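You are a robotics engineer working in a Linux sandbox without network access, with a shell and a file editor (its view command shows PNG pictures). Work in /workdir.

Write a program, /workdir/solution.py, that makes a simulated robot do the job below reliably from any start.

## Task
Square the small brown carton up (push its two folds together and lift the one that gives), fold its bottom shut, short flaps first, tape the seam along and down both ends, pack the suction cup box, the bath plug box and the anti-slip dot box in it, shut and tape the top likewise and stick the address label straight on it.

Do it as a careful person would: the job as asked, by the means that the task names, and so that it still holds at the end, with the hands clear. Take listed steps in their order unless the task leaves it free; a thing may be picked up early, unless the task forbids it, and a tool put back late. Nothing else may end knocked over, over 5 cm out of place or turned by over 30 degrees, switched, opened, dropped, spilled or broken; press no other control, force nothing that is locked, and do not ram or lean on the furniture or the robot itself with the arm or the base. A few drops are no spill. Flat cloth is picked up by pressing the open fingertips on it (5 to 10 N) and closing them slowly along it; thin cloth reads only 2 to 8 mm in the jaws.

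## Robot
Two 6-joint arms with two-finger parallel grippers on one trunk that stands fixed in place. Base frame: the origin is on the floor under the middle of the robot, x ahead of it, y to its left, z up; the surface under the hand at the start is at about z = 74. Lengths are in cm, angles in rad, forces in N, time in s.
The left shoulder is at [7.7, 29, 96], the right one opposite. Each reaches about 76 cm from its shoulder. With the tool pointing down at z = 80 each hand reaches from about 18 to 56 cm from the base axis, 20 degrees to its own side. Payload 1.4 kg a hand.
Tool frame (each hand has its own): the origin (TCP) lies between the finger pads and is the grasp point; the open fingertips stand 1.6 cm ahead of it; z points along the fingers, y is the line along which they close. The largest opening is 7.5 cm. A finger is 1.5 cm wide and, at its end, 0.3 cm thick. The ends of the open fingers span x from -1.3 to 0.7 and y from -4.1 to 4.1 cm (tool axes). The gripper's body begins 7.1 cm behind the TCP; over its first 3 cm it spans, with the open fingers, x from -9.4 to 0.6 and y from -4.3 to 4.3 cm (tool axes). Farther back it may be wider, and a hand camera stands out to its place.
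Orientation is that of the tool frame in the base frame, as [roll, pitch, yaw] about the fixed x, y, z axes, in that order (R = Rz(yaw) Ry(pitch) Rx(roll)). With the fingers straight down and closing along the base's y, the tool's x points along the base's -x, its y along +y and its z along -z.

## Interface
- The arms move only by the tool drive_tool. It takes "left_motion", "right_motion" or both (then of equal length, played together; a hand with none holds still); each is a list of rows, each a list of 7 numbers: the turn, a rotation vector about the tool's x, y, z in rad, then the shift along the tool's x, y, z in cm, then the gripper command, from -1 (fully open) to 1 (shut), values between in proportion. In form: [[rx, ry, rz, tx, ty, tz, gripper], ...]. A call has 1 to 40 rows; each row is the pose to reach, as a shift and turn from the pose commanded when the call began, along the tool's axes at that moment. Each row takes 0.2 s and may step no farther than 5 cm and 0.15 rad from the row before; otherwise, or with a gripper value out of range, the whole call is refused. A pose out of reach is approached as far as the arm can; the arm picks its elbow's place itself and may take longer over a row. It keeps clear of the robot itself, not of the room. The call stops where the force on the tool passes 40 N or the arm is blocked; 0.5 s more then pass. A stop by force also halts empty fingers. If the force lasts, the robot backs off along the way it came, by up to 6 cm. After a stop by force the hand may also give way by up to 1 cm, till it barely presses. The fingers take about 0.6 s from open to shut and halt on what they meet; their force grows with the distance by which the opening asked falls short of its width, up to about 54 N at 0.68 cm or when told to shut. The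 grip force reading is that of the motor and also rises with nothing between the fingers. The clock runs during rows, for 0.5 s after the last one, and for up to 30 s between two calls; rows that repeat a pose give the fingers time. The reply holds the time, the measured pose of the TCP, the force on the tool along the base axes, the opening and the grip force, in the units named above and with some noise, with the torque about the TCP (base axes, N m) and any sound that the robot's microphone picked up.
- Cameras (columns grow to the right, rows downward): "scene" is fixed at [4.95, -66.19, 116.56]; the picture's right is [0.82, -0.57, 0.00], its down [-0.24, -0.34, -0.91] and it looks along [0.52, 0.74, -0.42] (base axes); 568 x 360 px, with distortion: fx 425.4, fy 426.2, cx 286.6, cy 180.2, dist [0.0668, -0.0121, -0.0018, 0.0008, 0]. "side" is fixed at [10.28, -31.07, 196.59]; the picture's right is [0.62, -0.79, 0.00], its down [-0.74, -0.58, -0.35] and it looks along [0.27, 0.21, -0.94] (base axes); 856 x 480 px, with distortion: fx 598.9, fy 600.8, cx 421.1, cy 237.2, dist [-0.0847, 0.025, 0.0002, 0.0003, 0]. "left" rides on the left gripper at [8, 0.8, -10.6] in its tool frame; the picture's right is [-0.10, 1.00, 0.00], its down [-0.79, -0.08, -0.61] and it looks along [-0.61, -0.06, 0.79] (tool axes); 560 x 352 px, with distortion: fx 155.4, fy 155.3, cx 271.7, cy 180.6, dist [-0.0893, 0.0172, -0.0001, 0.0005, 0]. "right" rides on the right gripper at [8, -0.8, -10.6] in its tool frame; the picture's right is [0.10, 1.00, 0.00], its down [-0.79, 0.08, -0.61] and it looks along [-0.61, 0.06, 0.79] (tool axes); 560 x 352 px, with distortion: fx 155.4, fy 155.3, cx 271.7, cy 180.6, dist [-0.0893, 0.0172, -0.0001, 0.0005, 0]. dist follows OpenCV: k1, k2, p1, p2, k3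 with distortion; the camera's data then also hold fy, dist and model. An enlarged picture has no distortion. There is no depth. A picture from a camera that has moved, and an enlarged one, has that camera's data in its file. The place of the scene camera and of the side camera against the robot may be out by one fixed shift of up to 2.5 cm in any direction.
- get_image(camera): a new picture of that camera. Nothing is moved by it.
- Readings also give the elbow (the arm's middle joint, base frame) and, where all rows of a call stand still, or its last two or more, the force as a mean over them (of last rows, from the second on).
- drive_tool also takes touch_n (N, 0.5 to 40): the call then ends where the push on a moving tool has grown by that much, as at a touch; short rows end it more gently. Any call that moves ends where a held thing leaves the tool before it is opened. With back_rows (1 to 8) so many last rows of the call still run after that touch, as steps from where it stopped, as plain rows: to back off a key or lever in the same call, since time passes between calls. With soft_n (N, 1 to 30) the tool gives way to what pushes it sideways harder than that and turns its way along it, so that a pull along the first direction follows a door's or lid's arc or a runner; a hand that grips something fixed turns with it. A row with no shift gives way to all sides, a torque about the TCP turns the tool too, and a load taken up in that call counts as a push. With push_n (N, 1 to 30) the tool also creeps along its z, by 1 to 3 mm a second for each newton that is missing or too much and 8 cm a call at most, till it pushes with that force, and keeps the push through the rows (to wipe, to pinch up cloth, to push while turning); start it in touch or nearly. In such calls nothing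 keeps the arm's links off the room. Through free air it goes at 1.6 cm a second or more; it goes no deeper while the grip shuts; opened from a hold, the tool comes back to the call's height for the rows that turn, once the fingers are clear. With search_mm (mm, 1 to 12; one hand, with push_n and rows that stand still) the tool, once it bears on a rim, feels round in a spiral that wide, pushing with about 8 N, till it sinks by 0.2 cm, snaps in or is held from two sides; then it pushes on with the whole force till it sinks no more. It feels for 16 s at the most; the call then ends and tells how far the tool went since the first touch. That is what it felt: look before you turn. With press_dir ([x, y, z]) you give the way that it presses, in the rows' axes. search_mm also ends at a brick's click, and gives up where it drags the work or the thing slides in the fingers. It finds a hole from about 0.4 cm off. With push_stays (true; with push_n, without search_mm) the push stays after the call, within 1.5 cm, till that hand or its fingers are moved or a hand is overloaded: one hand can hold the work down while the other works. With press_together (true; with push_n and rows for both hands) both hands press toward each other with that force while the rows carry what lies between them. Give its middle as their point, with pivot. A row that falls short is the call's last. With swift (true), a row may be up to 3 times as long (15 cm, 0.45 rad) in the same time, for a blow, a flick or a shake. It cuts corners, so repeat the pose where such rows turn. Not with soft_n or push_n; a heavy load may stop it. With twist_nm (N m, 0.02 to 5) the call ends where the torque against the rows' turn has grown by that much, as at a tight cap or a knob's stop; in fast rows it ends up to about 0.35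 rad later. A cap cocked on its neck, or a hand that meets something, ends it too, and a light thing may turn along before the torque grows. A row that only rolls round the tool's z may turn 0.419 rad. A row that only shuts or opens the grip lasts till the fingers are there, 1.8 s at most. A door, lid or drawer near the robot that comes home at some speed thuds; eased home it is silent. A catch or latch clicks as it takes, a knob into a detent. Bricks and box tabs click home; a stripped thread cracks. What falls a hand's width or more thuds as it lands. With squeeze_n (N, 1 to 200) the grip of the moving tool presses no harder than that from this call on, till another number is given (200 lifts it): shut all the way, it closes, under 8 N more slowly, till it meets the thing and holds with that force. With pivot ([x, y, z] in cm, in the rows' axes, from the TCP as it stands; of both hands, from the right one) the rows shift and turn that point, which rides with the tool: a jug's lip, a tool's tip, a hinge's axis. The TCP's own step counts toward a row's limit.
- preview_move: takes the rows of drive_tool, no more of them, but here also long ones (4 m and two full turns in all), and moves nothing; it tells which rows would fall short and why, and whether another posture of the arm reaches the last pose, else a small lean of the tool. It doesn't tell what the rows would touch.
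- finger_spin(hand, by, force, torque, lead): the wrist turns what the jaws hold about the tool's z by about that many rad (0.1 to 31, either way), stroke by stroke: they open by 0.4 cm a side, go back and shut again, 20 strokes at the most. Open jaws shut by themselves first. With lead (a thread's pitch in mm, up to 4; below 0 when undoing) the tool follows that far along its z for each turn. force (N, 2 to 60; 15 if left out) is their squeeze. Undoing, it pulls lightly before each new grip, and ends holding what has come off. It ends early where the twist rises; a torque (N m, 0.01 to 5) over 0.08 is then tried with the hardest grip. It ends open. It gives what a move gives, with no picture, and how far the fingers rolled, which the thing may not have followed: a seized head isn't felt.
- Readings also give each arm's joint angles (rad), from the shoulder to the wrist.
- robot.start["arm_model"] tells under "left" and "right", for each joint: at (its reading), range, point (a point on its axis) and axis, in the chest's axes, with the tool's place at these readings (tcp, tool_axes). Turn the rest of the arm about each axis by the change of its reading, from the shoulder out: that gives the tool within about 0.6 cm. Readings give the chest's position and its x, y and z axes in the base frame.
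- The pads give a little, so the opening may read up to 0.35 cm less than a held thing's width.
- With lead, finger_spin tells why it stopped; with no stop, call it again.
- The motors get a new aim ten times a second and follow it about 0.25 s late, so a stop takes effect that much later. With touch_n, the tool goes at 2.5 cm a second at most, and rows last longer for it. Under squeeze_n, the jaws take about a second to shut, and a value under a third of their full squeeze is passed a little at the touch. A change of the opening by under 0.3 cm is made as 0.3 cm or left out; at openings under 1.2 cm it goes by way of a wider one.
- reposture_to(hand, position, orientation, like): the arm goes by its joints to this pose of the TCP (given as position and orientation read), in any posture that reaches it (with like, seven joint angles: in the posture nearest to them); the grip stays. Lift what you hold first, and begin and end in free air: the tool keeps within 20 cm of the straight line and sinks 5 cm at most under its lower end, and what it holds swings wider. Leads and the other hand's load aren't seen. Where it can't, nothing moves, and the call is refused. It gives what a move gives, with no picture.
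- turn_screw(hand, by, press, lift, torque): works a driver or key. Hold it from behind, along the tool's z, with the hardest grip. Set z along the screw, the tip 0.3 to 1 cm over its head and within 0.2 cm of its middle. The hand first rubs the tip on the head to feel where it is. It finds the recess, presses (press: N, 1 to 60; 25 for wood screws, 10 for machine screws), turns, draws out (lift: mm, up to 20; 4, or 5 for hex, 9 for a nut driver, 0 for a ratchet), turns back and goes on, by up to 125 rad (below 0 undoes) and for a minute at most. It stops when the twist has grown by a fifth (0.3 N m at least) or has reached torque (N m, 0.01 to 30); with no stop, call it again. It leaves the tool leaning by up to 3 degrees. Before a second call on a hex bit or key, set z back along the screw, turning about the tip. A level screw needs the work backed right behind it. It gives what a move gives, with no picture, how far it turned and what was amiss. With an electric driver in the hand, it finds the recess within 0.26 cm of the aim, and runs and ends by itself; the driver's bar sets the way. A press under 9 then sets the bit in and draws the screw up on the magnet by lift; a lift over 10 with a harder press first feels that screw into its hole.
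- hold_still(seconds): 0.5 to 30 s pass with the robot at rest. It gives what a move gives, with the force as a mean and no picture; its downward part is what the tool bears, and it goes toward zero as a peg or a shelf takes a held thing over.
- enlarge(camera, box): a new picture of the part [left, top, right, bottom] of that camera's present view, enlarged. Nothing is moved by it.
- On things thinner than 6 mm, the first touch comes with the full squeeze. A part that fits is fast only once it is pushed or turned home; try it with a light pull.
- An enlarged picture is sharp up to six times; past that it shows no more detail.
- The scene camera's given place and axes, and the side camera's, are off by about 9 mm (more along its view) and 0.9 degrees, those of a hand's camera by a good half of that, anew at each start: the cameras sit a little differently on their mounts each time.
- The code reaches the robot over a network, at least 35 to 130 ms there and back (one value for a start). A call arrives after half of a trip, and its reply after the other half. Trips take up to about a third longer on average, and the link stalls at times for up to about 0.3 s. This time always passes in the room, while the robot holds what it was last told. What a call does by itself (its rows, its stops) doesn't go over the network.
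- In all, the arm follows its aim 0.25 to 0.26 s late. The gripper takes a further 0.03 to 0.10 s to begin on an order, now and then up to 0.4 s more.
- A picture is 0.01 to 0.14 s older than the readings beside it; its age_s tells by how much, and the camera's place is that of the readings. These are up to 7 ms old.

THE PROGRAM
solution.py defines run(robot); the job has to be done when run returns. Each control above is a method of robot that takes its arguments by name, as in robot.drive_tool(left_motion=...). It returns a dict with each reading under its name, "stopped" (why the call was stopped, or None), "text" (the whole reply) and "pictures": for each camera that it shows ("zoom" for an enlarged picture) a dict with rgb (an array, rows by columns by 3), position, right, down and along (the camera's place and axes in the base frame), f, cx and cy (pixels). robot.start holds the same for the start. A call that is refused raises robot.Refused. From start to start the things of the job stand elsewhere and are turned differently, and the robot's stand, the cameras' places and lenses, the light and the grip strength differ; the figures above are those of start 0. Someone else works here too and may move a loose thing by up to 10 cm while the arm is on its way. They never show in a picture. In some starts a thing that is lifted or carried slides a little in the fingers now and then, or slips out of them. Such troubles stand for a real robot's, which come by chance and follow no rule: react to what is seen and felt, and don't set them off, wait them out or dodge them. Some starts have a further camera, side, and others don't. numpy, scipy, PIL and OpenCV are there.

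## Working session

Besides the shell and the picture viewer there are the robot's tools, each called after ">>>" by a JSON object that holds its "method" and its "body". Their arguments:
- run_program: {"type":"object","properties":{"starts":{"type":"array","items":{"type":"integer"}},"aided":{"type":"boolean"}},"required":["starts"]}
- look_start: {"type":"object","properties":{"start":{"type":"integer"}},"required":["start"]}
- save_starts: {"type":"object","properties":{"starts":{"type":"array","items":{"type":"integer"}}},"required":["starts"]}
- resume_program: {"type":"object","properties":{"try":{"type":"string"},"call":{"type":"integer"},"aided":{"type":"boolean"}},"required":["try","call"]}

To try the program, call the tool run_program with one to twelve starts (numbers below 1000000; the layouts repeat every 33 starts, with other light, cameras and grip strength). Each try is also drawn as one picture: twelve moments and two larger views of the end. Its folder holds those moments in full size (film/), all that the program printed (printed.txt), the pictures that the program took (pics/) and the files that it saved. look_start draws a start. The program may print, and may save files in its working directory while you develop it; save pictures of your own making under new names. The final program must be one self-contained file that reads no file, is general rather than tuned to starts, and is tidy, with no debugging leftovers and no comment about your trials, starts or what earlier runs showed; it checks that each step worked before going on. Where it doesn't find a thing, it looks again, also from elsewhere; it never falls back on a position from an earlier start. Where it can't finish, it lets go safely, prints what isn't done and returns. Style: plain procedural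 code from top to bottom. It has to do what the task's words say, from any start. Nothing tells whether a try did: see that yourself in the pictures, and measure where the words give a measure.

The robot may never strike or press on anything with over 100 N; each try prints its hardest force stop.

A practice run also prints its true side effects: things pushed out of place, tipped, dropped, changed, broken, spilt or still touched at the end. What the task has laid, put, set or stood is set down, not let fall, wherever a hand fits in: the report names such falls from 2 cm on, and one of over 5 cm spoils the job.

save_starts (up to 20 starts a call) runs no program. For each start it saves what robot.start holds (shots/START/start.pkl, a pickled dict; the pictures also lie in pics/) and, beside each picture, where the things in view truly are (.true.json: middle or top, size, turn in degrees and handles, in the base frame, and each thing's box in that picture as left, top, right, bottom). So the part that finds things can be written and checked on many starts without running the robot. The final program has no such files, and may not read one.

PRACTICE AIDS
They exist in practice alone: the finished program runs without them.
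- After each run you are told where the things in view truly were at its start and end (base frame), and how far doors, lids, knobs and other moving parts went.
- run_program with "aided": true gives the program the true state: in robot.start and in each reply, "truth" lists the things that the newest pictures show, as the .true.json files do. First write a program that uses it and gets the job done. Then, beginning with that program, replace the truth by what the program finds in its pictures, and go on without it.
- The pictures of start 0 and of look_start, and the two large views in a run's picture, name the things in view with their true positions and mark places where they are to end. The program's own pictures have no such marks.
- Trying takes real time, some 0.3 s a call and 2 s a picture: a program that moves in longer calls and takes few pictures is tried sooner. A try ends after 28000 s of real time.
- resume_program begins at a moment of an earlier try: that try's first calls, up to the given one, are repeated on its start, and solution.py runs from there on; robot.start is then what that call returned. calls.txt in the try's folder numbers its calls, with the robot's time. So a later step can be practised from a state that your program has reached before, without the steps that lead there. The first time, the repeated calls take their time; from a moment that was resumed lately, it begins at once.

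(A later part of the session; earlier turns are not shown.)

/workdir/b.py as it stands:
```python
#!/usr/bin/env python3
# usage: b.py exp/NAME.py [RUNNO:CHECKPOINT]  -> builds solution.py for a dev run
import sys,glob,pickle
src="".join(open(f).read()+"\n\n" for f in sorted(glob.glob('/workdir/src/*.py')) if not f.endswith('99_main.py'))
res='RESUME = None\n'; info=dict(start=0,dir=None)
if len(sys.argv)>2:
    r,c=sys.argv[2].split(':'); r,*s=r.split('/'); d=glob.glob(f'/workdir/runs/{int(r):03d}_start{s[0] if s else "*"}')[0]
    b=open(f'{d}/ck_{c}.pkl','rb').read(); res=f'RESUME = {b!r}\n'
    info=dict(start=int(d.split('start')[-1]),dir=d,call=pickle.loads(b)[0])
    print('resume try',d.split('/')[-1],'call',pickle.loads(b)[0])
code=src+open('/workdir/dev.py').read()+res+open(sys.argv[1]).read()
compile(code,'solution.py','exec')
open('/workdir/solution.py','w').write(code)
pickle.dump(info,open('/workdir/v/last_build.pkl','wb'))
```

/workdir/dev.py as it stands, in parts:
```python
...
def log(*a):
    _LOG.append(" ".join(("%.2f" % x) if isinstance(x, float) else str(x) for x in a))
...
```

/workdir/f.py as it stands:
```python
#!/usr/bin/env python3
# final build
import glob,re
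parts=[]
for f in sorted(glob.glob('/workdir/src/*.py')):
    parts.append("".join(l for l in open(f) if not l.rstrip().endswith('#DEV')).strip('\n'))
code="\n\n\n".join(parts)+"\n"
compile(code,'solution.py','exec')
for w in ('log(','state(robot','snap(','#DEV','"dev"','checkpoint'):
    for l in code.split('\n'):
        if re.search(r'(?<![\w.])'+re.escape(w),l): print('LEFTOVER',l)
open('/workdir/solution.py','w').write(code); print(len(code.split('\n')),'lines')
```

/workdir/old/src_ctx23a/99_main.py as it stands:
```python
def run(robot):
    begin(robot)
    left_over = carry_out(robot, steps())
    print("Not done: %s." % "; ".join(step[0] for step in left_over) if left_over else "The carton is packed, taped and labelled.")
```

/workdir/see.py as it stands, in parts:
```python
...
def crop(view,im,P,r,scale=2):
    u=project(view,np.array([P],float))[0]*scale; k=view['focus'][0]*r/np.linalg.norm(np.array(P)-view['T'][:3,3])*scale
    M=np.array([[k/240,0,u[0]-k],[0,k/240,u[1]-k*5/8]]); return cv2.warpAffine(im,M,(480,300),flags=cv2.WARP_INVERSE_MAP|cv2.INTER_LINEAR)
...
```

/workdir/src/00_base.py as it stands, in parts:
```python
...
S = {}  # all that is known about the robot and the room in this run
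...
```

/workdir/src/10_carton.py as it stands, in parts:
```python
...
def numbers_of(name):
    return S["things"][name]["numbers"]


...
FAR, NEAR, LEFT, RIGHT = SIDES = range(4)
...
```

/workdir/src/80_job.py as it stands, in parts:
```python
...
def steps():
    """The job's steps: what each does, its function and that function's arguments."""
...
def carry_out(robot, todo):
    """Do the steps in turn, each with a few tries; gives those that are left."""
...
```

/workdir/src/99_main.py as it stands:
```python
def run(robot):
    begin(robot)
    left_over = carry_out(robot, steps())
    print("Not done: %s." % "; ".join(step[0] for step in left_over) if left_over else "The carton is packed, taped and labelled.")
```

>>> {"method": "run_program", "body": {"starts": [417]}}

```text
start 417: the program ran to its end; ended at 242 s after 117 calls; force stops 0; side effects: none; picture: runs/100_start417/film.png
truly, at the start (base frame, cm): small brown carton middle [39.2, -2.8, 74.2], turned -81.0 degrees; suction cup box middle [31.8, 18.1, 75.8], turned -38.0 degrees; small brown carton inside top [34.8, -3.5, 81.8], turned -81.0 degrees; bath plug box middle [33.1, 31.6, 75.5], turned -141.0 degrees; anti-slip dot box middle [45.2, 36.3, 75.3], turned 53.0 degrees; address label middle [58.8, 20.6, 81.5], turned -90.0 degrees; small brown carton left bottom flap middle [30.3, -0.7, 74.8], turned to 0.0 degrees (shut 90.0, open 0.0); small brown carton front bottom flap middle [30.5, -4.3, 74.2], turned to 0.0 degrees (shut 90.0, open 0.0); small brown carton left wall middle [38.7, 0.7, 74.8], turned to 2.0 degrees (shut 90.0, open 0.0); small brown carton back bottom flap middle [32.9, -19.1, 75.1], turned to 0.0 degrees (shut 90.0, open 0.0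); small brown carton back wall middle [41.7, -17.6, 75.1], turned to 178.0 degrees (shut 90.0, open 0.0); small brown carton right bottom flap middle [33.9, -22.5, 74.4], turned to -0.0 degrees (shut 90.0, open 0.0); small brown carton left top flap middle [47.0, 2.0, 74.8], turned to 0.0 degrees (shut 90.0, open 0.0); small brown carton front top flap middle [48.0, -1.4, 74.2], turned to 0.0 degrees (shut 90.0, open 0.0); small brown carton right wall middle [42.3, -21.1, 74.4], turned to 2.0 degrees (shut 90.0, open 0.0); small brown carton back top flap middle [50.5, -16.1, 75.1], turned to 0.0 degrees (shut 90.0, open 0.0)
truly, at the end (base frame, cm): small brown carton middle [34.1, -10.3, 86.6], turned -42.0 degrees; suction cup box middle [28.4, 40.3, 75.8], turned 1.0 degrees; small brown carton inside top [39.3, -4.7, 91.1], turned -42.0 degrees; bath plug box middle [33.1, 31.6, 75.5], turned -141.0 degrees; anti-slip dot box middle [45.2, 36.3, 75.3], turned 53.0 degrees; address label middle [58.8, 20.6, 81.5], turned -90.0 degrees; small brown carton left bottom flap middle [33.9, 0.0, 91.0], turned to 95.3 degrees (shut 90.0, open 0.0); small brown carton right bottom flap middle [45.0, -9.8, 91.0], turned to 95.4 degrees (shut 90.0, open 0.0); small brown carton left wall middle [31.2, 2.7, 86.6], turned to 87.5 degrees (shut 90.0, open 0.0); small brown carton right wall middle [47.7, -12.4, 86.6], turned to 87.5 degrees (shut 90.0, open 0.0); small brown carton front bottom flap middle [34.0, -10.4, 95.5], turned to -1.5 degrees (shut 90.0, open 0.0); small brown carton back bottom flap middle [45.0, 0.6, 95.5], turned to -1.5 degrees (shut 90.0, open 0.0); small brown carton left top flap middle [31.2, 2.7, 78.2], turned to 0.0 degrees (shut 90.0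, open 0.0); small brown carton back wall middle [44.9, 0.6, 86.6], turned to 92.5 degrees (shut 90.0, open 0.0); small brown carton right top flap middle [47.7, -12.5, 78.2], turned to -0.0 degrees (shut 90.0, open 0.0); small brown carton front top flap middle [34.1, -10.3, 77.8], turned to 1.3 degrees (shut 90.0, open 0.0)
truly, parts that move: small brown carton left bottom flap turns from 90 (shut) to 0 (open) degrees: 0 at the start, 0 to 162.9 on the way, 95.3 at the end; small brown carton front bottom flap turns from 90 (shut) to 0 (open) degrees: 0 at the start, -3.3 to 0.5 on the way, -1.5 at the end; small brown carton left wall turns from 90 (shut) to 0 (open) degrees: 2 at the start, 2 to 135 on the way, 87.5 at the end; small brown carton back bottom flap turns from 90 (shut) to 0 (open) degrees: 0 at the start, -9 to 0.6 on the way, -1.5 at the end; small brown carton back wall turns from 90 (shut) to 0 (open) degrees: 178 at the start, 45 to 178 on the way, 92.5 at the end; small brown carton right bottom flap turns from 90 (shut) to 0 (open) degrees: -0 at the start, -0 to 162.8 on the way, 95.4 at the end; small brown carton left top flap turns from 90 (shut) to 0 (open) degrees: 0 at the start, 0 to 0 on the way, 0 at the end; small brown carton front top flap turns from 90 (shut) to 0 (open) degrees: 0 at the start, 0 to 3.2 on the way, 1.3 at the end
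```

```bash
cd /workdir && ls runs/094_start417/pics | head -60; grep '!' runs/100_start417/log.txt | head -20
```

```text
000_left.json
000_left.png
000_right.json
000_right.png
000_scene.json
000_scene.png
000_side.json
000_side.png
002_scene.json
002_scene.png
003_right.json
003_right.png
004_left.json
004_left.png
005_side.json
005_side.png
007_left.json
007_left.png
008_right.json
008_right.png
011_left.json
011_left.png
012_right.json
012_right.png
015_right.json
015_right.png
017_left.json
017_left.png
020_left.json
020_left.png
022_left.json
022_left.png
025_right.json
025_right.png
027_right.json
027_right.png
028_scene.json
028_scene.png
029_side.json
029_side.png
030_left.json
030_left.png
033_scene.json
033_scene.png
034_left.json
034_left.png
035_side.json
035_side.png
047_scene.json
047_scene.png
048_left.json
048_left.png
049_side.json
049_side.png
053_scene.json
053_scene.png
054_right.json
054_right.png
055_left.json
055_left.png
! ==== 0 find the things t0 ck s0 call 0
! ==== 1 square the carton up t42 ck s1 call 23
! places 10 [42. -8. 46.] 2.0 [ 40. -10.  46.] 2.0
! squaring place [ 40. -10.   9.] [ 40. -10.   9.] 1.20
! lifting 1.50 {'left': (-1, 0), 'right': (-1, 0)}
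! shift suction cup box left ease 4.2 bonus 0.0 [ 32.  18. 141.] [ 29.  41. 180.] 
! bend 1.50 (-1, 0) (-1, 15)
! ==== 2 fold the short bottom flaps t158 ck s2 call 75
! places 20 [42. -8. 46.] 4.0 [ 40. -10.  46.] 4.0
! pinch 4.6 left [0, 0, -30, 1] 15 [40. -6. 46.]
! short 1.23 (-3.5, -1, 12, 0, 0) (-3.5, -1, 0, 20, 0)
! LEFT []
```

```bash
cd /workdir && python - <<'E'
from PIL import Image
d='runs/094_start417/pics/'
ims=[Image.open(d+n).convert('RGB') for n in ('029_side.png','035_side.png','049_side.png')]
W=Image.new('RGB',(3*520,400))
for i,im in enumerate(ims):
    W.paste(im.crop((120,0,380,200)).resize((520,400)),(520*i,0))
W.save('v/a.jpg',quality=85)
E
```

```text
(no output)
```

View /workdir/v/a.jpg

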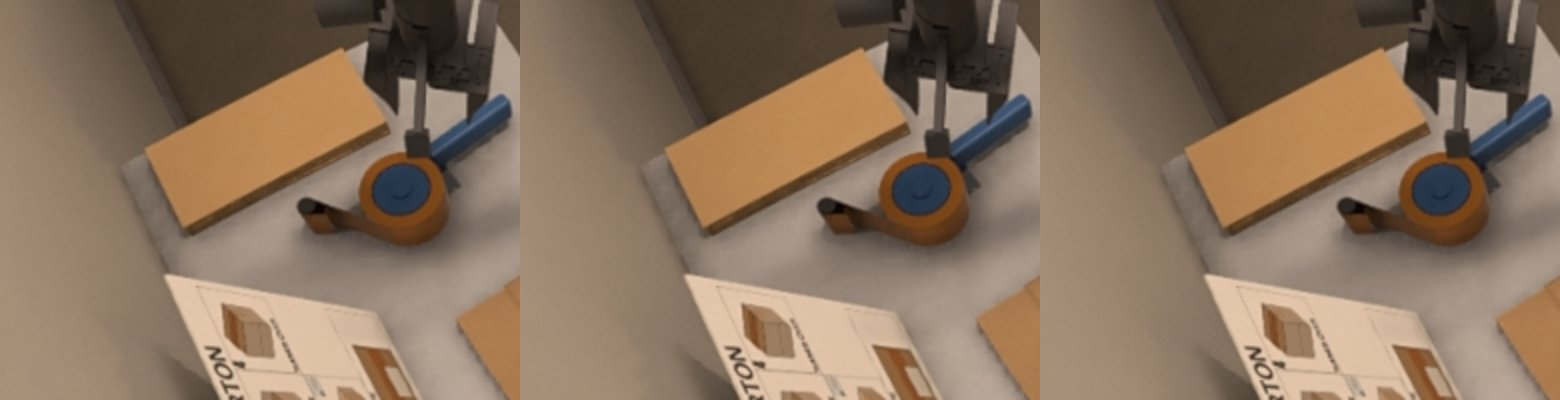

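```bash
cd /workdir && python - <<'E'
from PIL import Image
d='runs/094_start417/pics/'
ims=[Image.open(d+n).convert('RGB') for n in ('029_side.png','035_side.png','049_side.png','030_left.png','034_left.png','048_left.png')]
W=Image.new('RGB',(3*560,2*330))
for i,im in enumerate(ims):
    W.paste(im.resize((560,330)),(560*(i%3),330*(i//3)))
W.save('v/a.jpg',quality=85)
E
```

```text
(no output)
```

View /workdir/v/a.jpg

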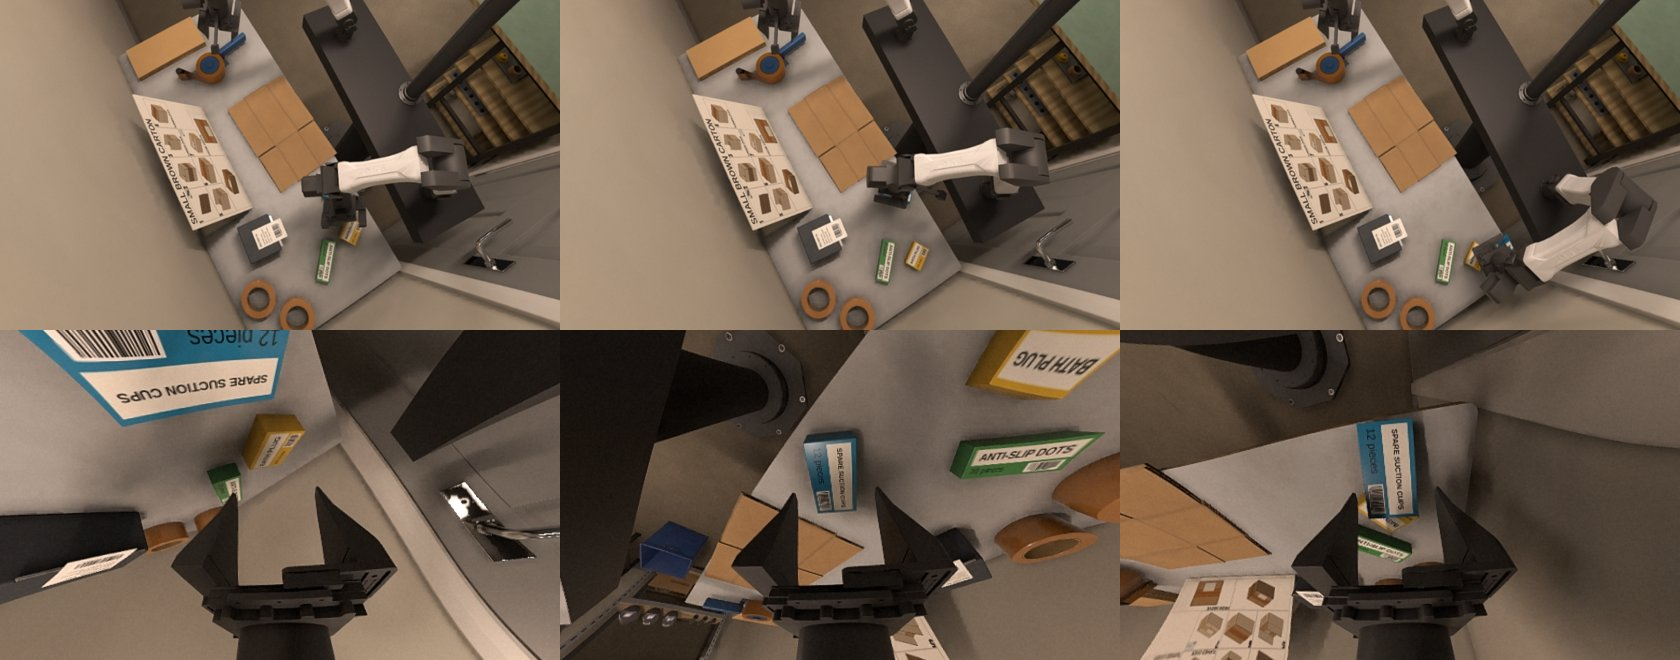

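```bash
cd /workdir && cat > exp/inj.py <<'E'
def experiment(robot):
    global glance
    real, used = glance, []

    def fake(robot):
        if S["held"] and not used:
            used.append(1)
            numbers_of("bath plug box")[:2] = 31, 39
            return True
        return real(robot)
    glance = fake
    left = carry_out(robot, steps()[S.get("step", 0):2])
    log("! LEFT", [s[0] for s in left][:1])
E
./b.py exp/inj.py 100/417:s1; ls runs/100_start417/
```

```text
resume try 100_start417 call 23
calls.txt
ck_s0.pkl
ck_s1.pkl
ck_s2.pkl
film
film.png
log.txt
look_023_surv.pkl
look_025_gun.pkl
look_026_anti.pkl
look_026_bath.pkl
look_026_cart.pkl
look_026_feed.pkl
look_026_suct.pkl
look_030_suct.pkl
look_039_anti.pkl
look_039_bath.pkl
look_039_feed.pkl
look_039_gun.pkl
look_046_suct.pkl
look_052_cart.pkl
look_063_cart.pkl
look_075_anti.pkl
look_075_bath.pkl
look_075_cart.pkl
look_075_feed.pkl
look_075_gun.pkl
look_075_suct.pkl
look_082_cart.pkl
look_091_cart.pkl
look_095_cart.pkl
look_101_cart.pkl
look_110_cart.pkl
pics
printed.txt
rec.pkl
solution.py
```

>>> {"method": "resume_program", "body": {"try": "100_start417", "call": 23}}

```text
start 417: the program ran to its end; ended at 193 s after 80 calls; force stops 0; side effects: none; picture: runs/101_start417/film.png
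truly, at the start (base frame, cm): small brown carton middle [39.2, -2.8, 74.2], turned -81.0 degrees; suction cup box middle [31.8, 18.1, 75.8], turned -38.0 degrees; small brown carton inside top [34.8, -3.5, 81.8], turned -81.0 degrees; bath plug box middle [33.1, 31.6, 75.5], turned -141.0 degrees; anti-slip dot box middle [45.2, 36.3, 75.3], turned 53.0 degrees; address label middle [58.8, 20.6, 81.5], turned -90.0 degrees; small brown carton left bottom flap middle [30.3, -0.7, 74.8], turned to 0.0 degrees (shut 90.0, open 0.0); small brown carton front bottom flap middle [30.5, -4.3, 74.2], turned to 0.0 degrees (shut 90.0, open 0.0); small brown carton left wall middle [38.7, 0.7, 74.8], turned to 2.0 degrees (shut 90.0, open 0.0); small brown carton back bottom flap middle [32.9, -19.1, 75.1], turned to 0.0 degrees (shut 90.0, open 0.0); small brown carton back wall middle [41.7, -17.6, 75.1], turned to 178.0 degrees (shut 90.0, open 0.0); small brown carton right bottom flap middle [33.9, -22.5, 74.4], turned to -0.0 degrees (shut 90.0, open 0.0); small brown carton left top flap middle [47.0, 2.0, 74.8], turned to 0.0 degrees (shut 90.0, open 0.0); small brown carton front top flap middle [48.0, -1.4, 74.2], turned to 0.0 degrees (shut 90.0, open 0.0); small brown carton right wall middle [42.3, -21.1, 74.4], turned to 2.0 degrees (shut 90.0, open 0.0); small brown carton back top flap middle [50.5, -16.1, 75.1], turned to 0.0 degrees (shut 90.0, open 0.0)
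truly, at the end (base frame, cm): small brown carton middle [39.2, 1.6, 74.2], turned -79.0 degrees; suction cup box middle [28.5, 40.4, 75.8], turned 1.0 degrees; bath plug box middle [33.1, 31.6, 75.5], turned -141.0 degrees; anti-slip dot box middle [45.2, 36.3, 75.3], turned 53.0 degrees; address label middle [58.8, 20.6, 81.5], turned -90.0 degrees; small brown carton right wall middle [41.4, -9.5, 81.9], turned to 89.0 degrees (shut 90.0, open 0.0); small brown carton left wall middle [37.1, 12.4, 81.9], turned to 89.0 degrees (shut 90.0, open 0.0); small brown carton right bottom flap middle [33.1, -11.2, 81.8], turned to -0.0 degrees (shut 90.0, open 0.0); small brown carton left bottom flap middle [28.7, 10.7, 81.9], turned to 0.0 degrees (shut 90.0, open 0.0); small brown carton right top flap middle [49.8, -7.9, 81.8], turned to -0.0 degrees (shut 90.0, open 0.0); small brown carton left top flap middle [45.4, 14.1, 81.9], turned to 0.0 degrees (shut 90.0, open 0.0); small brown carton back wall middle [39.3, 1.3, 89.5], turned to 91.0 degrees (shut 90.0, open 0.0); small brown carton back bottom flap middle [30.6, -0.4, 89.5], turned to 0.0 degrees (shut 90.0, open 0.0); small brown carton back top flap middle [48.0, 3.1, 89.5], turned to 0.0 degrees (shut 90.0, open 0.0); blue tape gun middle [52.4, -45.2, 76.9], turned 16.0 degrees; small brown carton front bottom flap middle [30.5, -0.2, 74.2], turned to 0.2 degrees (shut 90.0, open 0.0)
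truly, parts that move: small brown carton left bottom flap turns from 90 (shut) to 0 (open) degrees: 0 at the start, 0 to 0 on the way, 0 at the end; small brown carton front bottom flap turns from 90 (shut) to 0 (open) degrees: 0 at the start, 0 to 0.2 on the way, 0.2 at the end; small brown carton left wall turns from 90 (shut) to 0 (open) degrees: 2 at the start, 2 to 135 on the way, 89 at the end; small brown carton back bottom flap turns from 90 (shut) to 0 (open) degrees: 0 at the start, 0 to 0 on the way, 0 at the end; small brown carton back wall turns from 90 (shut) to 0 (open) degrees: 178 at the start, 45 to 178 on the way, 91 at the end; small brown carton right bottom flap turns from 90 (shut) to 0 (open) degrees: -0 at the start, -0 to -0 on the way, -0 at the end; small brown carton left top flap turns from 90 (shut) to 0 (open) degrees: 0 at the start, 0 to 0 on the way, 0 at the end; small brown carton front top flap turns from 90 (shut) to 0 (open) degrees: 0 at the start, 0 to 0.5 on the way, 0.5 at the end
Could not square the carton up: something was put where the suction cup box is to go.
```

```bash
cd /workdir && ./f.py && cp solution.py old/final_102.py && wc -l solution.py && python -m pyflakes solution.py 2>&1 | head; grep -n "log(\|#DEV\|checkpoint\|keep_look\|open(" solution.py | head
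```

```text
LEFTOVER COLOURS = {  # hue, its spread, least and most saturation, in the plane of log(red / green) and log(blue / green)
2679 lines
2678 solution.py
python3.13: No module named pyflakes
691:COLOURS = {  # hue, its spread, least and most saturation, in the plane of log(red / green) and log(blue / green)
705:    logs = np.log(colours + 0.05)
723:    plain = np.ptp(np.log(rgb + 0.05), axis=2) < 0.6
738:    greys = some[(np.ptp(np.log(some + 8), axis=1) < 0.3) & (some.max(axis=1) < 250)]
```

>>> {"method": "run_program", "body": {"starts": [418,419,420,421,422,423,424,425,426,427,428,429]}}

```text
start 418: the program ran to its end; ended at 1243 s after 674 calls; force stops 0; side effects: order label is still touched; picture: runs/102_start418/film.png
truly, at the start (base frame, cm): small brown carton middle [49.5, -8.9, 74.2], turned -94.0 degrees; suction cup box middle [37.0, 15.5, 75.8], turned -104.0 degrees; small brown carton inside top [45.1, -8.6, 81.8], turned -94.0 degrees; bath plug box middle [53.9, 7.6, 75.5], turned -136.0 degrees; anti-slip dot box middle [52.3, 26.5, 75.3], turned 114.0 degrees; address label middle [63.7, 11.8, 81.5], turned -94.0 degrees; small brown carton left bottom flap middle [41.3, -4.8, 74.8], turned to 0.0 degrees (shut 90.0, open 0.0); small brown carton front bottom flap middle [40.7, -8.3, 74.2], turned to 0.0 degrees (shut 90.0, open 0.0); small brown carton back bottom flap middle [39.7, -23.3, 75.1], turned to 0.0 degrees (shut 90.0, open 0.0); small brown carton left wall middle [49.8, -5.4, 74.8], turned to 2.0 degrees (shut 90.0, open 0.0); small brown carton right bottom flap middle [39.9, -26.8, 74.4], turned to -0.0 degrees (shut 90.0, open 0.0); small brown carton back wall middle [48.6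, -23.8, 75.1], turned to 178.0 degrees (shut 90.0, open 0.0); small brown carton right wall middle [48.4, -27.4, 74.4], turned to 2.0 degrees (shut 90.0, open 0.0); small brown carton left top flap middle [58.2, -5.9, 74.8], turned to 0.0 degrees (shut 90.0, open 0.0); small brown carton front top flap middle [58.4, -9.4, 74.2], turned to 0.0 degrees (shut 90.0, open 0.0); small brown carton back top flap middle [57.5, -24.4, 75.1], turned to 0.0 degrees (shut 90.0, open 0.0)
truly, at the end (base frame, cm): small brown carton middle [43.4, -1.7, 79.2], turned -35.0 degrees; address label middle [26.9, 32.9, 93.2], turned 0.0 degrees; door lever middle [16.2, 52.1, 102.1], turned to -0.0 degrees (shut 0.0, open 40.0); small brown carton back top flap middle [37.4, -11.6, 84.3], turned to 90.3 degrees (shut 90.0, open 0.0); small brown carton back wall middle [35.2, -14.7, 79.2], turned to 92.6 degrees (shut 90.0, open 0.0); small brown carton right top flap middle [45.3, -12.6, 83.9], turned to 90.0 degrees (shut 90.0, open 0.0); small brown carton right wall middle [48.5, -14.6, 79.2], turned to 87.4 degrees (shut 90.0, open 0.0); blue tape gun middle [45.8, -50.8, 76.9], turned 7.0 degrees; small brown carton left top flap middle [33.4, -3.9, 83.9], turned to 90.0 degrees (shut 90.0, open 0.0); small brown carton back bottom flap middle [37.4, -11.6, 74.2], turned to 90.0 degrees (shut 90.0, open 0.0); small brown carton front top flap middle [41.3, -4.9, 84.3], turned to 90.3 degrees (shut 90.0, open 0.0); small brown carton left wall middle [30.1, -1.9, 79.2], turned to 87.4 degrees (shut 90.0, open 0.0)
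truly, parts that move: small brown carton left bottom flap turns from 90 (shut) to 0 (open) degrees: 0 at the start, 0 to 162.5 on the way, 90 at the end; small brown carton front bottom flap turns from 90 (shut) to 0 (open) degrees: 0 at the start, -3.4 to 90.5 on the way, 90 at the end; small brown carton back bottom flap turns from 90 (shut) to 0 (open) degrees: 0 at the start, -6.8 to 90.5 on the way, 90 at the end; small brown carton left wall turns from 90 (shut) to 0 (open) degrees: 2 at the start, 2 to 135 on the way, 87.4 at the end; small brown carton right bottom flap turns from 90 (shut) to 0 (open) degrees: -0 at the start, -1.4 to 163.3 on the way, 89.9 at the end; small brown carton back wall turns from 90 (shut) to 0 (open) degrees: 178 at the start, 45 to 178 on the way, 92.6 at the end; small brown carton right wall turns from 90 (shut) to 0 (open) degrees: 2 at the start, 2 to 135 on the way, 87.4 at the end; small brown carton left top flap turns from 90 (shut) to 0 (open) degrees: 0 at the start, 0 to 149.3 on the way, 90 at the end
Could not square the carton up: the bath plug box was moved.
Could not take the label: the label stays on its feeder.
Could not take the label: the feeder is not to be seen.
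Could not take the label: the feeder is not to be seen.
Could not take the label: the feeder is not to be seen.
Could not take the label: the feeder is not to be seen.
Could not take the label: the feeder is not to be seen.
Not done: take the label; stick the label on; take the hands clear.

start 419: the program ran to its end; ended at 2533 s after 1071 calls; force stops 1, the hardest at 40 N; side effects: none; picture: runs/102_start419/film.png
truly, at the start (base frame, cm): small brown carton middle [44.0, 12.8, 74.2], turned -32.0 degrees; suction cup box middle [21.3, 35.4, 75.8], turned -174.0 degrees; small brown carton inside top [41.6, 9.1, 81.8], turned -32.0 degrees; bath plug box middle [31.7, 29.6, 75.5], turned -106.0 degrees; anti-slip dot box middle [11.8, 47.8, 75.3], turned 49.0 degrees; address label middle [37.2, 40.0, 81.5], turned -47.0 degrees; small brown carton left bottom flap middle [36.5, 7.6, 74.8], turned to 0.0 degrees (shut 90.0, open 0.0); label feeder middle [39.6, 42.2, 77.7], turned -47.0 degrees; small brown carton front bottom flap middle [39.2, 5.4, 74.2], turned to 0.0 degrees (shut 90.0, open 0.0); small brown carton left top flap middle [45.6, 21.9, 74.8], turned to 0.0 degrees (shut 90.0, open 0.0); small brown carton left wall middle [41.0, 14.7, 74.8], turned to 2.0 degrees (shut 90.0, open 0.0); small brown carton front top flap middle [48.8, 20.3, 74.2], turned to 0.0 degrees (shut 90.0, open 0.0); small brown carton back bottom flap middle [51.9, -2.7, 75.1], turned to 0.0 degrees (shut 90.0, open 0.0); small brown carton right bottom flap middle [55.0, -4.3, 74.4], turned to -0.0 degrees (shut 90.0, open 0.0); small brown carton back wall middle [56.6, 4.8, 75.1], turned to 178.0 degrees (shut 90.0, open 0.0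); small brown carton right wall middle [59.6, 2.9, 74.4], turned to 2.0 degrees (shut 90.0, open 0.0)
truly, at the end (base frame, cm): small brown carton middle [41.8, -6.6, 79.2], turned 146.0 degrees; address label middle [30.4, 42.7, 78.7], turned -107.0 degrees; label feeder middle [39.5, 42.2, 77.7], turned -48.0 degrees; small brown carton right wall middle [36.7, 6.2, 79.2], turned to 88.1 degrees (shut 90.0, open 0.0); small brown carton right top flap middle [39.9, 4.1, 83.8], turned to 91.5 degrees (shut 90.0, open 0.0); small brown carton front top flap middle [43.9, -3.4, 84.3], turned to 90.5 degrees (shut 90.0, open 0.0); small brown carton back top flap middle [47.9, 3.2, 84.3], turned to 90.3 degrees (shut 90.0, open 0.0); small brown carton back wall middle [50.0, 6.4, 79.2], turned to 91.9 degrees (shut 90.0, open 0.0); small brown carton left top flap middle [52.1, -4.5, 82.5], turned to 111.3 degrees (shut 90.0, open 0.0); spare tape roll middle [39.7, 64.7, 76.4], turned -138.0 degrees; small brown carton front bottom flap middle [43.9, -3.4, 74.2], turned to 90.0 degrees (shut 90.0, open 0.0); spare tape roll middle [26.4, 67.6, 76.4], turned -138.0 degrees; small brown carton left wall middle [55.1, -6.4, 79.2], turned to 88.1 degrees (shut 90.0, open 0.0); leaflet middle [69.9, 28.7, 87.3], turned -50.0 degrees
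truly, parts that move: small brown carton left bottom flap turns from 90 (shut) to 0 (open) degrees: 0 at the start, 0 to 165.1 on the way, 89.7 at the end; small brown carton front bottom flap turns from 90 (shut) to 0 (open) degrees: 0 at the start, -3.6 to 90.5 on the way, 90 at the end; small brown carton left top flap turns from 90 (shut) to 0 (open) degrees: 0 at the start, -3.4 to 157.1 on the way, 111.3 at the end; small brown carton left wall turns from 90 (shut) to 0 (open) degrees: 2 at the start, 2 to 135 on the way, 88.1 at the end; small brown carton front top flap turns from 90 (shut) to 0 (open) degrees: 0 at the start, -7.3 to 90.6 on the way, 90.5 at the end; small brown carton back bottom flap turns from 90 (shut) to 0 (open) degrees: 0 at the start, -8.9 to 90.4 on the way, 90 at the end; small brown carton right bottom flap turns from 90 (shut) to 0 (open) degrees: -0 at the start, -0 to 160.7 on the way, 89.7 at the end; small brown carton back wall turns from 90 (shut) to 0 (open) degrees: 178 at the start, 45 to 178 on the way, 91.9 at the end
Could not pack the suction cup box: the suction cup box slipped from the fingers.
Could not pack the anti-slip dot box: the box does not reach the carton's floor.
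Could not fold the long top flaps: the carton is not to be seen.
Could not get clear: the carton is not to be seen.
Could not fold the long top flaps: the carton is not to be seen.
Could not get clear: the carton is not to be seen.
Could not fold the long top flaps: the carton is not to be seen.
Could not get clear: the carton is not to be seen.
Could not fold the long top flaps: the carton does not stand within reach.
Could not tape the top: the roller does not get over the edge.
Could not tape the top: the tape does not hold the seam.
Could not take the label: the feeder is not to be seen.
Could not stick the label on: the label is not on the carton.
Could not stick the label on: the label is lost.
Could not stick the label on: the label is lost.
Could not stick the label on: the label is lost.
Could not stick the label on: the label is lost.
Could not stick the label on: the label is lost.
Not done: stick the label on; take the hands clear.

start 420: the program ran to its end; ended at 1140 s after 638 calls; force stops 0; side effects: none; picture: runs/102_start420/film.png
truly, at the start (base frame, cm): suction cup box middle [44.0, 16.3, 75.8], turned -19.0 degrees; small brown carton inside top [37.0, -11.1, 81.8], turned -86.0 degrees; bath plug box middle [57.1, 8.6, 75.5], turned 91.0 degrees; anti-slip dot box middle [53.5, 28.8, 75.3], turned 0.0 degrees; address label middle [67.7, 9.5, 81.5], turned -104.0 degrees; small brown carton left bottom flap middle [32.7, -7.9, 74.8], turned to 0.0 degrees (shut 90.0, open 0.0); small brown carton front bottom flap middle [32.6, -11.4, 74.2], turned to 0.0 degrees (shut 90.0, open 0.0); small brown carton left wall middle [41.2, -7.2, 74.8], turned to 2.0 degrees (shut 90.0, open 0.0); small brown carton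 back bottom flap middle [33.7, -26.3, 75.1], turned to 0.0 degrees (shut 90.0, open 0.0); small brown carton left top flap middle [49.6, -6.6, 74.8], turned to 0.0 degrees (shut 90.0, open 0.0); small brown carton right bottom flap middle [34.4, -29.8, 74.4], turned to -0.0 degrees (shut 90.0, open 0.0); small brown carton back wall middle [42.6, -25.7, 75.1], turned to 178.0 degrees (shut 90.0, open 0.0); small brown carton front top flap middle [50.3, -10.1, 74.2], turned to 0.0 degrees (shut 90.0, open 0.0); small brown carton right wall middle [42.8, -29.2, 74.4], turned to 2.0 degrees (shut 90.0, open 0.0); small brown carton back top flap middle [51.4, -25.0, 75.1], turned to 0.0 degrees (shut 90.0, open 0.0); small brown carton right top flap middle [51.3, -28.5, 74.4], turned to -0.0 degrees (shut 90.0, open 0.0)
truly, at the end (base frame, cm): small brown carton middle [44.2, -5.4, 79.2], turned -35.0 degrees; address label middle [38.5, -14.0, 84.5], turned -125.0 degrees; door lever middle [20.0, 54.5, 102.1], turned to -0.0 degrees (shut 0.0, open 40.0); small brown carton back top flap middle [38.1, -15.3, 84.3], turned to 90.3 degrees (shut 90.0, open 0.0); small brown carton back wall middle [35.9, -18.4, 79.2], turned to 92.6 degrees (shut 90.0, open 0.0); small brown carton right top flap middle [46.0, -16.3, 83.9], turned to 90.0 degrees (shut 90.0, open 0.0); small brown carton left top flap middle [34.1, -7.6, 83.9], turned to 90.0 degrees (shut 90.0, open 0.0); small brown carton front top flap middle [42.0, -8.6, 84.3], turned to 90.2 degrees (shut 90.0, open 0.0); small brown carton right wall middle [49.2, -18.3, 79.2], turned to 87.4 degrees (shut 90.0, open 0.0); small brown carton back bottom flap middle [38.1, -15.3, 74.2], turned to 90.0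 degrees (shut 90.0, open 0.0); blue tape gun middle [41.9, -50.7, 76.9], turned -2.0 degrees; small brown carton left wall middle [30.9, -5.5, 79.2], turned to 87.4 degrees (shut 90.0, open 0.0); leaflet middle [70.9, -22.6, 87.3], turned -99.0 degrees
truly, parts that move: small brown carton left bottom flap turns from 90 (shut) to 0 (open) degrees: 0 at the start, 0 to 164.1 on the way, 89.9 at the end; small brown carton front bottom flap turns from 90 (shut) to 0 (open) degrees: 0 at the start, -3.4 to 90.5 on the way, 90 at the end; small brown carton left wall turns from 90 (shut) to 0 (open) degrees: 2 at the start, 2 to 135 on the way, 87.4 at the end; small brown carton back bottom flap turns from 90 (shut) to 0 (open) degrees: 0 at the start, -9.6 to 90.6 on the way, 90 at the end; small brown carton left top flap turns from 90 (shut) to 0 (open) degrees: 0 at the start, 0 to 149.1 on the way, 90 at the end; small brown carton right bottom flap turns from 90 (shut) to 0 (open) degrees: -0 at the start, -0 to 165.9 on the way, 89.9 at the end; small brown carton back wall turns from 90 (shut) to 0 (open) degrees: 178 at the start, 45 to 178 on the way, 92.6 at the end; small brown carton front top flap turns from 90 (shut) to 0 (open) degrees: 0 at the start, -8.4 to 90.3 on the way, 90.2 at the end
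Could not square the carton up: the bath plug box slipped from the fingers.
Could not tape the bottom: the gun slipped from the fingers.
The carton is packed, taped and labelled.

start 421: the program ran to its end; ended at 1068 s after 609 calls; force stops 0; side effects: none; picture: runs/102_start421/film.png
truly, at the start (base frame, cm): small brown carton middle [40.9, -4.9, 74.2], turned -99.0 degrees; suction cup box middle [29.5, 15.2, 75.8], turned -75.0 degrees; small brown carton inside top [36.5, -4.2, 81.8], turned -99.0 degrees; bath plug box middle [54.9, 28.7, 75.5], turned 80.0 degrees; anti-slip dot box middle [34.0, 28.6, 75.3], turned -142.0 degrees; address label middle [58.9, 16.1, 81.5], turned -96.0 degrees; small brown carton front bottom flap middle [32.2, -3.5, 74.2], turned to 0.0 degrees (shut 90.0, open 0.0); small brown carton left bottom flap middle [33.1, -0.1, 74.8], turned to 0.0 degrees (shut 90.0, open 0.0); small brown carton back bottom flap middle [29.7, -18.3, 75.1], turned to 0.0 degrees (shut 90.0, open 0.0); small brown carton left wall middle [41.5, -1.4, 74.8], turned to 2.0 degrees (shut 90.0, open 0.0); small brown carton right bottom flap middle [29.5, -21.8, 74.4], turned to -0.0 degrees (shut 90.0, open 0.0); small brown carton back wall middle [38.5, -19.7, 75.1], turned to 178.0 degrees (shut 90.0, open 0.0); small brown carton right wall middle [37.9, -23.2, 74.4], turned to 2.0 degrees (shut 90.0, open 0.0); small brown carton left top flap middle [49.9, -2.8, 74.8], turned to 0.0 degrees (shut 90.0, open 0.0); small brown carton front top flap middle [49.7, -6.4, 74.2], turned to 0.0 degrees (shut 90.0, open 0.0); small brown carton back top flap middle [47.3, -21.1, 75.1], turned to 0.0 degrees (shut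 90.0, open 0.0)
truly, at the end (base frame, cm): small brown carton middle [44.3, -5.8, 79.2], turned -38.0 degrees; address label middle [37.8, -13.9, 84.5], turned -127.0 degrees; small brown carton back top flap middle [37.5, -15.1, 84.3], turned to 90.3 degrees (shut 90.0, open 0.0); small brown carton back wall middle [35.2, -18.2, 79.2], turned to 91.5 degrees (shut 90.0, open 0.0); small brown carton right top flap middle [45.5, -16.6, 83.9], turned to 90.0 degrees (shut 90.0, open 0.0); small brown carton left top flap middle [34.0, -7.4, 83.9], turned to 90.0 degrees (shut 90.0, open 0.0); small brown carton right wall middle [48.6, -18.8, 79.2], turned to 88.5 degrees (shut 90.0, open 0.0); small brown carton front top flap middle [42.0, -8.8, 84.3], turned to 90.2 degrees (shut 90.0, open 0.0); door lever middle [4.8, 51.0, 102.1], turned to -0.0 degrees (shut 0.0, open 40.0); small brown carton left wall middle [30.9, -5.1, 79.2], turned to 88.5 degrees (shut 90.0, open 0.0); blue tape gun middle [51.3, -49.7, 76.9], turned 1.0 degrees; spare tape roll middle [59.3, 41.6, 76.4], turned -178.0 degrees; leaflet middle [64.5, -17.8, 87.3], turned -91.0 degrees; label feeder middle [62.2, 15.8, 77.7], turned -96.0 degrees; spare tape roll middle [67.6, 30.8, 76.4], turned -178.0 degrees
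truly, parts that move: small brown carton front bottom flap turns from 90 (shut) to 0 (open) degrees: 0 at the start, -2.5 to 90.5 on the way, 90.2 at the end; small brown carton left bottom flap turns from 90 (shut) to 0 (open) degrees: 0 at the start, 0 to 163.7 on the way, 89.8 at the end; small brown carton back bottom flap turns from 90 (shut) to 0 (open) degrees: 0 at the start, -8.6 to 90.5 on the way, 90 at the end; small brown carton left wall turns from 90 (shut) to 0 (open) degrees: 2 at the start, 2 to 135 on the way, 88.5 at the end; small brown carton right bottom flap turns from 90 (shut) to 0 (open) degrees: -0 at the start, -0 to 161.6 on the way, 89.8 at the end; small brown carton back wall turns from 90 (shut) to 0 (open) degrees: 178 at the start, 45 to 178 on the way, 91.5 at the end; small brown carton right wall turns from 90 (shut) to 0 (open) degrees: 2 at the start, 2 to 135 on the way, 88.5 at the end; small brown carton left top flap turns from 90 (shut) to 0 (open) degrees: 0 at the start, 0 to 149.3 on the way, 90 at the end
Could not tape the top: the long flaps do not shut.
The carton is packed, taped and labelled.

start 422: the program ran to its end; ended at 1426 s after 745 calls; force stops 0; side effects: order label feed tipped; picture: runs/102_start422/film.png
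truly, at the start (base frame, cm): small brown carton middle [38.5, -15.1, 74.2], turned -96.0 degrees; suction cup box middle [36.8, 4.7, 75.8], turned 44.0 degrees; small brown carton inside top [34.1, -14.6, 81.8], turned -96.0 degrees; bath plug box middle [48.9, -0.2, 75.5], turned 3.0 degrees; anti-slip dot box middle [40.3, 21.4, 75.3], turned -129.0 degrees; address label middle [50.3, 17.5, 81.5], turned -94.0 degrees; small brown carton left wall middle [38.9, -11.6, 74.8], turned to 2.0 degrees (shut 90.0, open 0.0); small brown carton left bottom flap middle [30.4, -10.7, 74.8], turned to 0.0 degrees (shut 90.0, open 0.0); small brown carton front bottom flap middle [29.7, -14.2, 74.2], turned to 0.0 degrees (shut 90.0, open 0.0); small brown carton left top flap middle [47.3, -12.5, 74.8], turned to 0.0 degrees (shut 90.0, open 0.0); small brown carton front top flap middle [47.3, -16.1, 74.2], turned to 0.0 degrees (shut 90.0, open 0.0); small brown carton back wall middle [36.9, -30.0, 75.1], turned to 178.0 degrees (shut 90.0, open 0.0); small brown carton back bottom flap middle [28.0, -29.1, 75.1], turned to 0.0 degrees (shut 90.0, open 0.0); small brown carton back top flap middle [45.7, -31.0, 75.1], turned to 0.0 degrees (shut 90.0, open 0.0); small brown carton right wall middle [36.5, -33.5, 74.4], turned to 2.0 degrees (shut 90.0, open 0.0); small brown carton right bottom flap middle [28.0, -32.6, 74.4], turned to -0.0 degrees (shut 90.0, open 0.0)
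truly, at the end (base frame, cm): small brown carton middle [41.7, -3.6, 79.2], turned -36.0 degrees; address label middle [57.3, 16.7, 80.0], turned -96.0 degrees; door lever middle [12.7, 51.7, 102.1], turned to -0.0 degrees (shut 0.0, open 40.0); blue tape gun middle [36.9, -53.2, 76.9], turned -7.0 degrees; small brown carton back top flap middle [35.5, -13.4, 84.3], turned to 90.3 degrees (shut 90.0, open 0.0); small brown carton back wall middle [33.3, -16.5, 79.2], turned to 92.6 degrees (shut 90.0, open 0.0); small brown carton right top flap middle [43.4, -14.5, 83.9], turned to 90.0 degrees (shut 90.0, open 0.0); small brown carton right wall middle [46.6, -16.6, 79.2], turned to 87.4 degrees (shut 90.0, open 0.0); small brown carton back bottom flap middle [35.5, -13.4, 74.2], turned to 90.0 degrees (shut 90.0, open 0.0); small brown carton front top flap middle [39.5, -6.7, 84.3], turned to 90.3 degrees (shut 90.0, open 0.0); small brown carton left top flap middle [31.6, -5.6, 83.9], turned to 90.0 degrees (shut 90.0, open 0.0); label feeder middle [60.7, 20.4, 80.0], turned -137.0 degrees; small brown carton left wall middle [28.4, -3.5, 79.2], turned to 87.4 degrees (shut 90.0, open 0.0); leaflet middle [65.3, -22.6, 87.3], turned -95.0 degrees; spare tape roll middle [65.3, 35.0, 76.4], turned 174.0 degrees
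truly, parts that move: small brown carton left wall turns from 90 (shut) to 0 (open) degrees: 2 at the start, 2 to 135 on the way, 87.4 at the end; small brown carton left bottom flap turns from 90 (shut) to 0 (open) degrees: 0 at the start, 0 to 165.5 on the way, 90 at the end; small brown carton front bottom flap turns from 90 (shut) to 0 (open) degrees: 0 at the start, -8 to 90.5 on the way, 90.2 at the end; small brown carton left top flap turns from 90 (shut) to 0 (open) degrees: 0 at the start, 0 to 149.5 on the way, 90 at the end; small brown carton front top flap turns from 90 (shut) to 0 (open) degrees: 0 at the start, -7.2 to 90.3 on the way, 90.3 at the end; small brown carton back wall turns from 90 (shut) to 0 (open) degrees: 178 at the start, 45 to 178 on the way, 92.6 at the end; small brown carton back bottom flap turns from 90 (shut) to 0 (open) degrees: 0 at the start, -9.1 to 90.6 on the way, 90 at the end; small brown carton back top flap turns from 90 (shut) to 0 (open) degrees: 0 at the start, -0.4 to 90.3 on the way, 90.3 at the end
Could not square the carton up: the bath plug box slipped from the fingers.
Could not square the carton up: the fingers missed the bath plug box.
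Could not square the carton up: the bath plug box is not to be seen.
Could not take the label: the feeder is not to be seen.
Could not take the label: the feeder is not to be seen.
Could not take the label: the feeder is not to be seen.
Could not take the label: the feeder is not to be seen.
Could not take the label: the feeder is not to be seen.
Could not take the label: the feeder is not to be seen.
Not done: take the label; stick the label on; take the hands clear.

start 423: the program ran to its end; ended at 1110 s after 642 calls; force stops 0; side effects: none; picture: runs/102_start423/film.png
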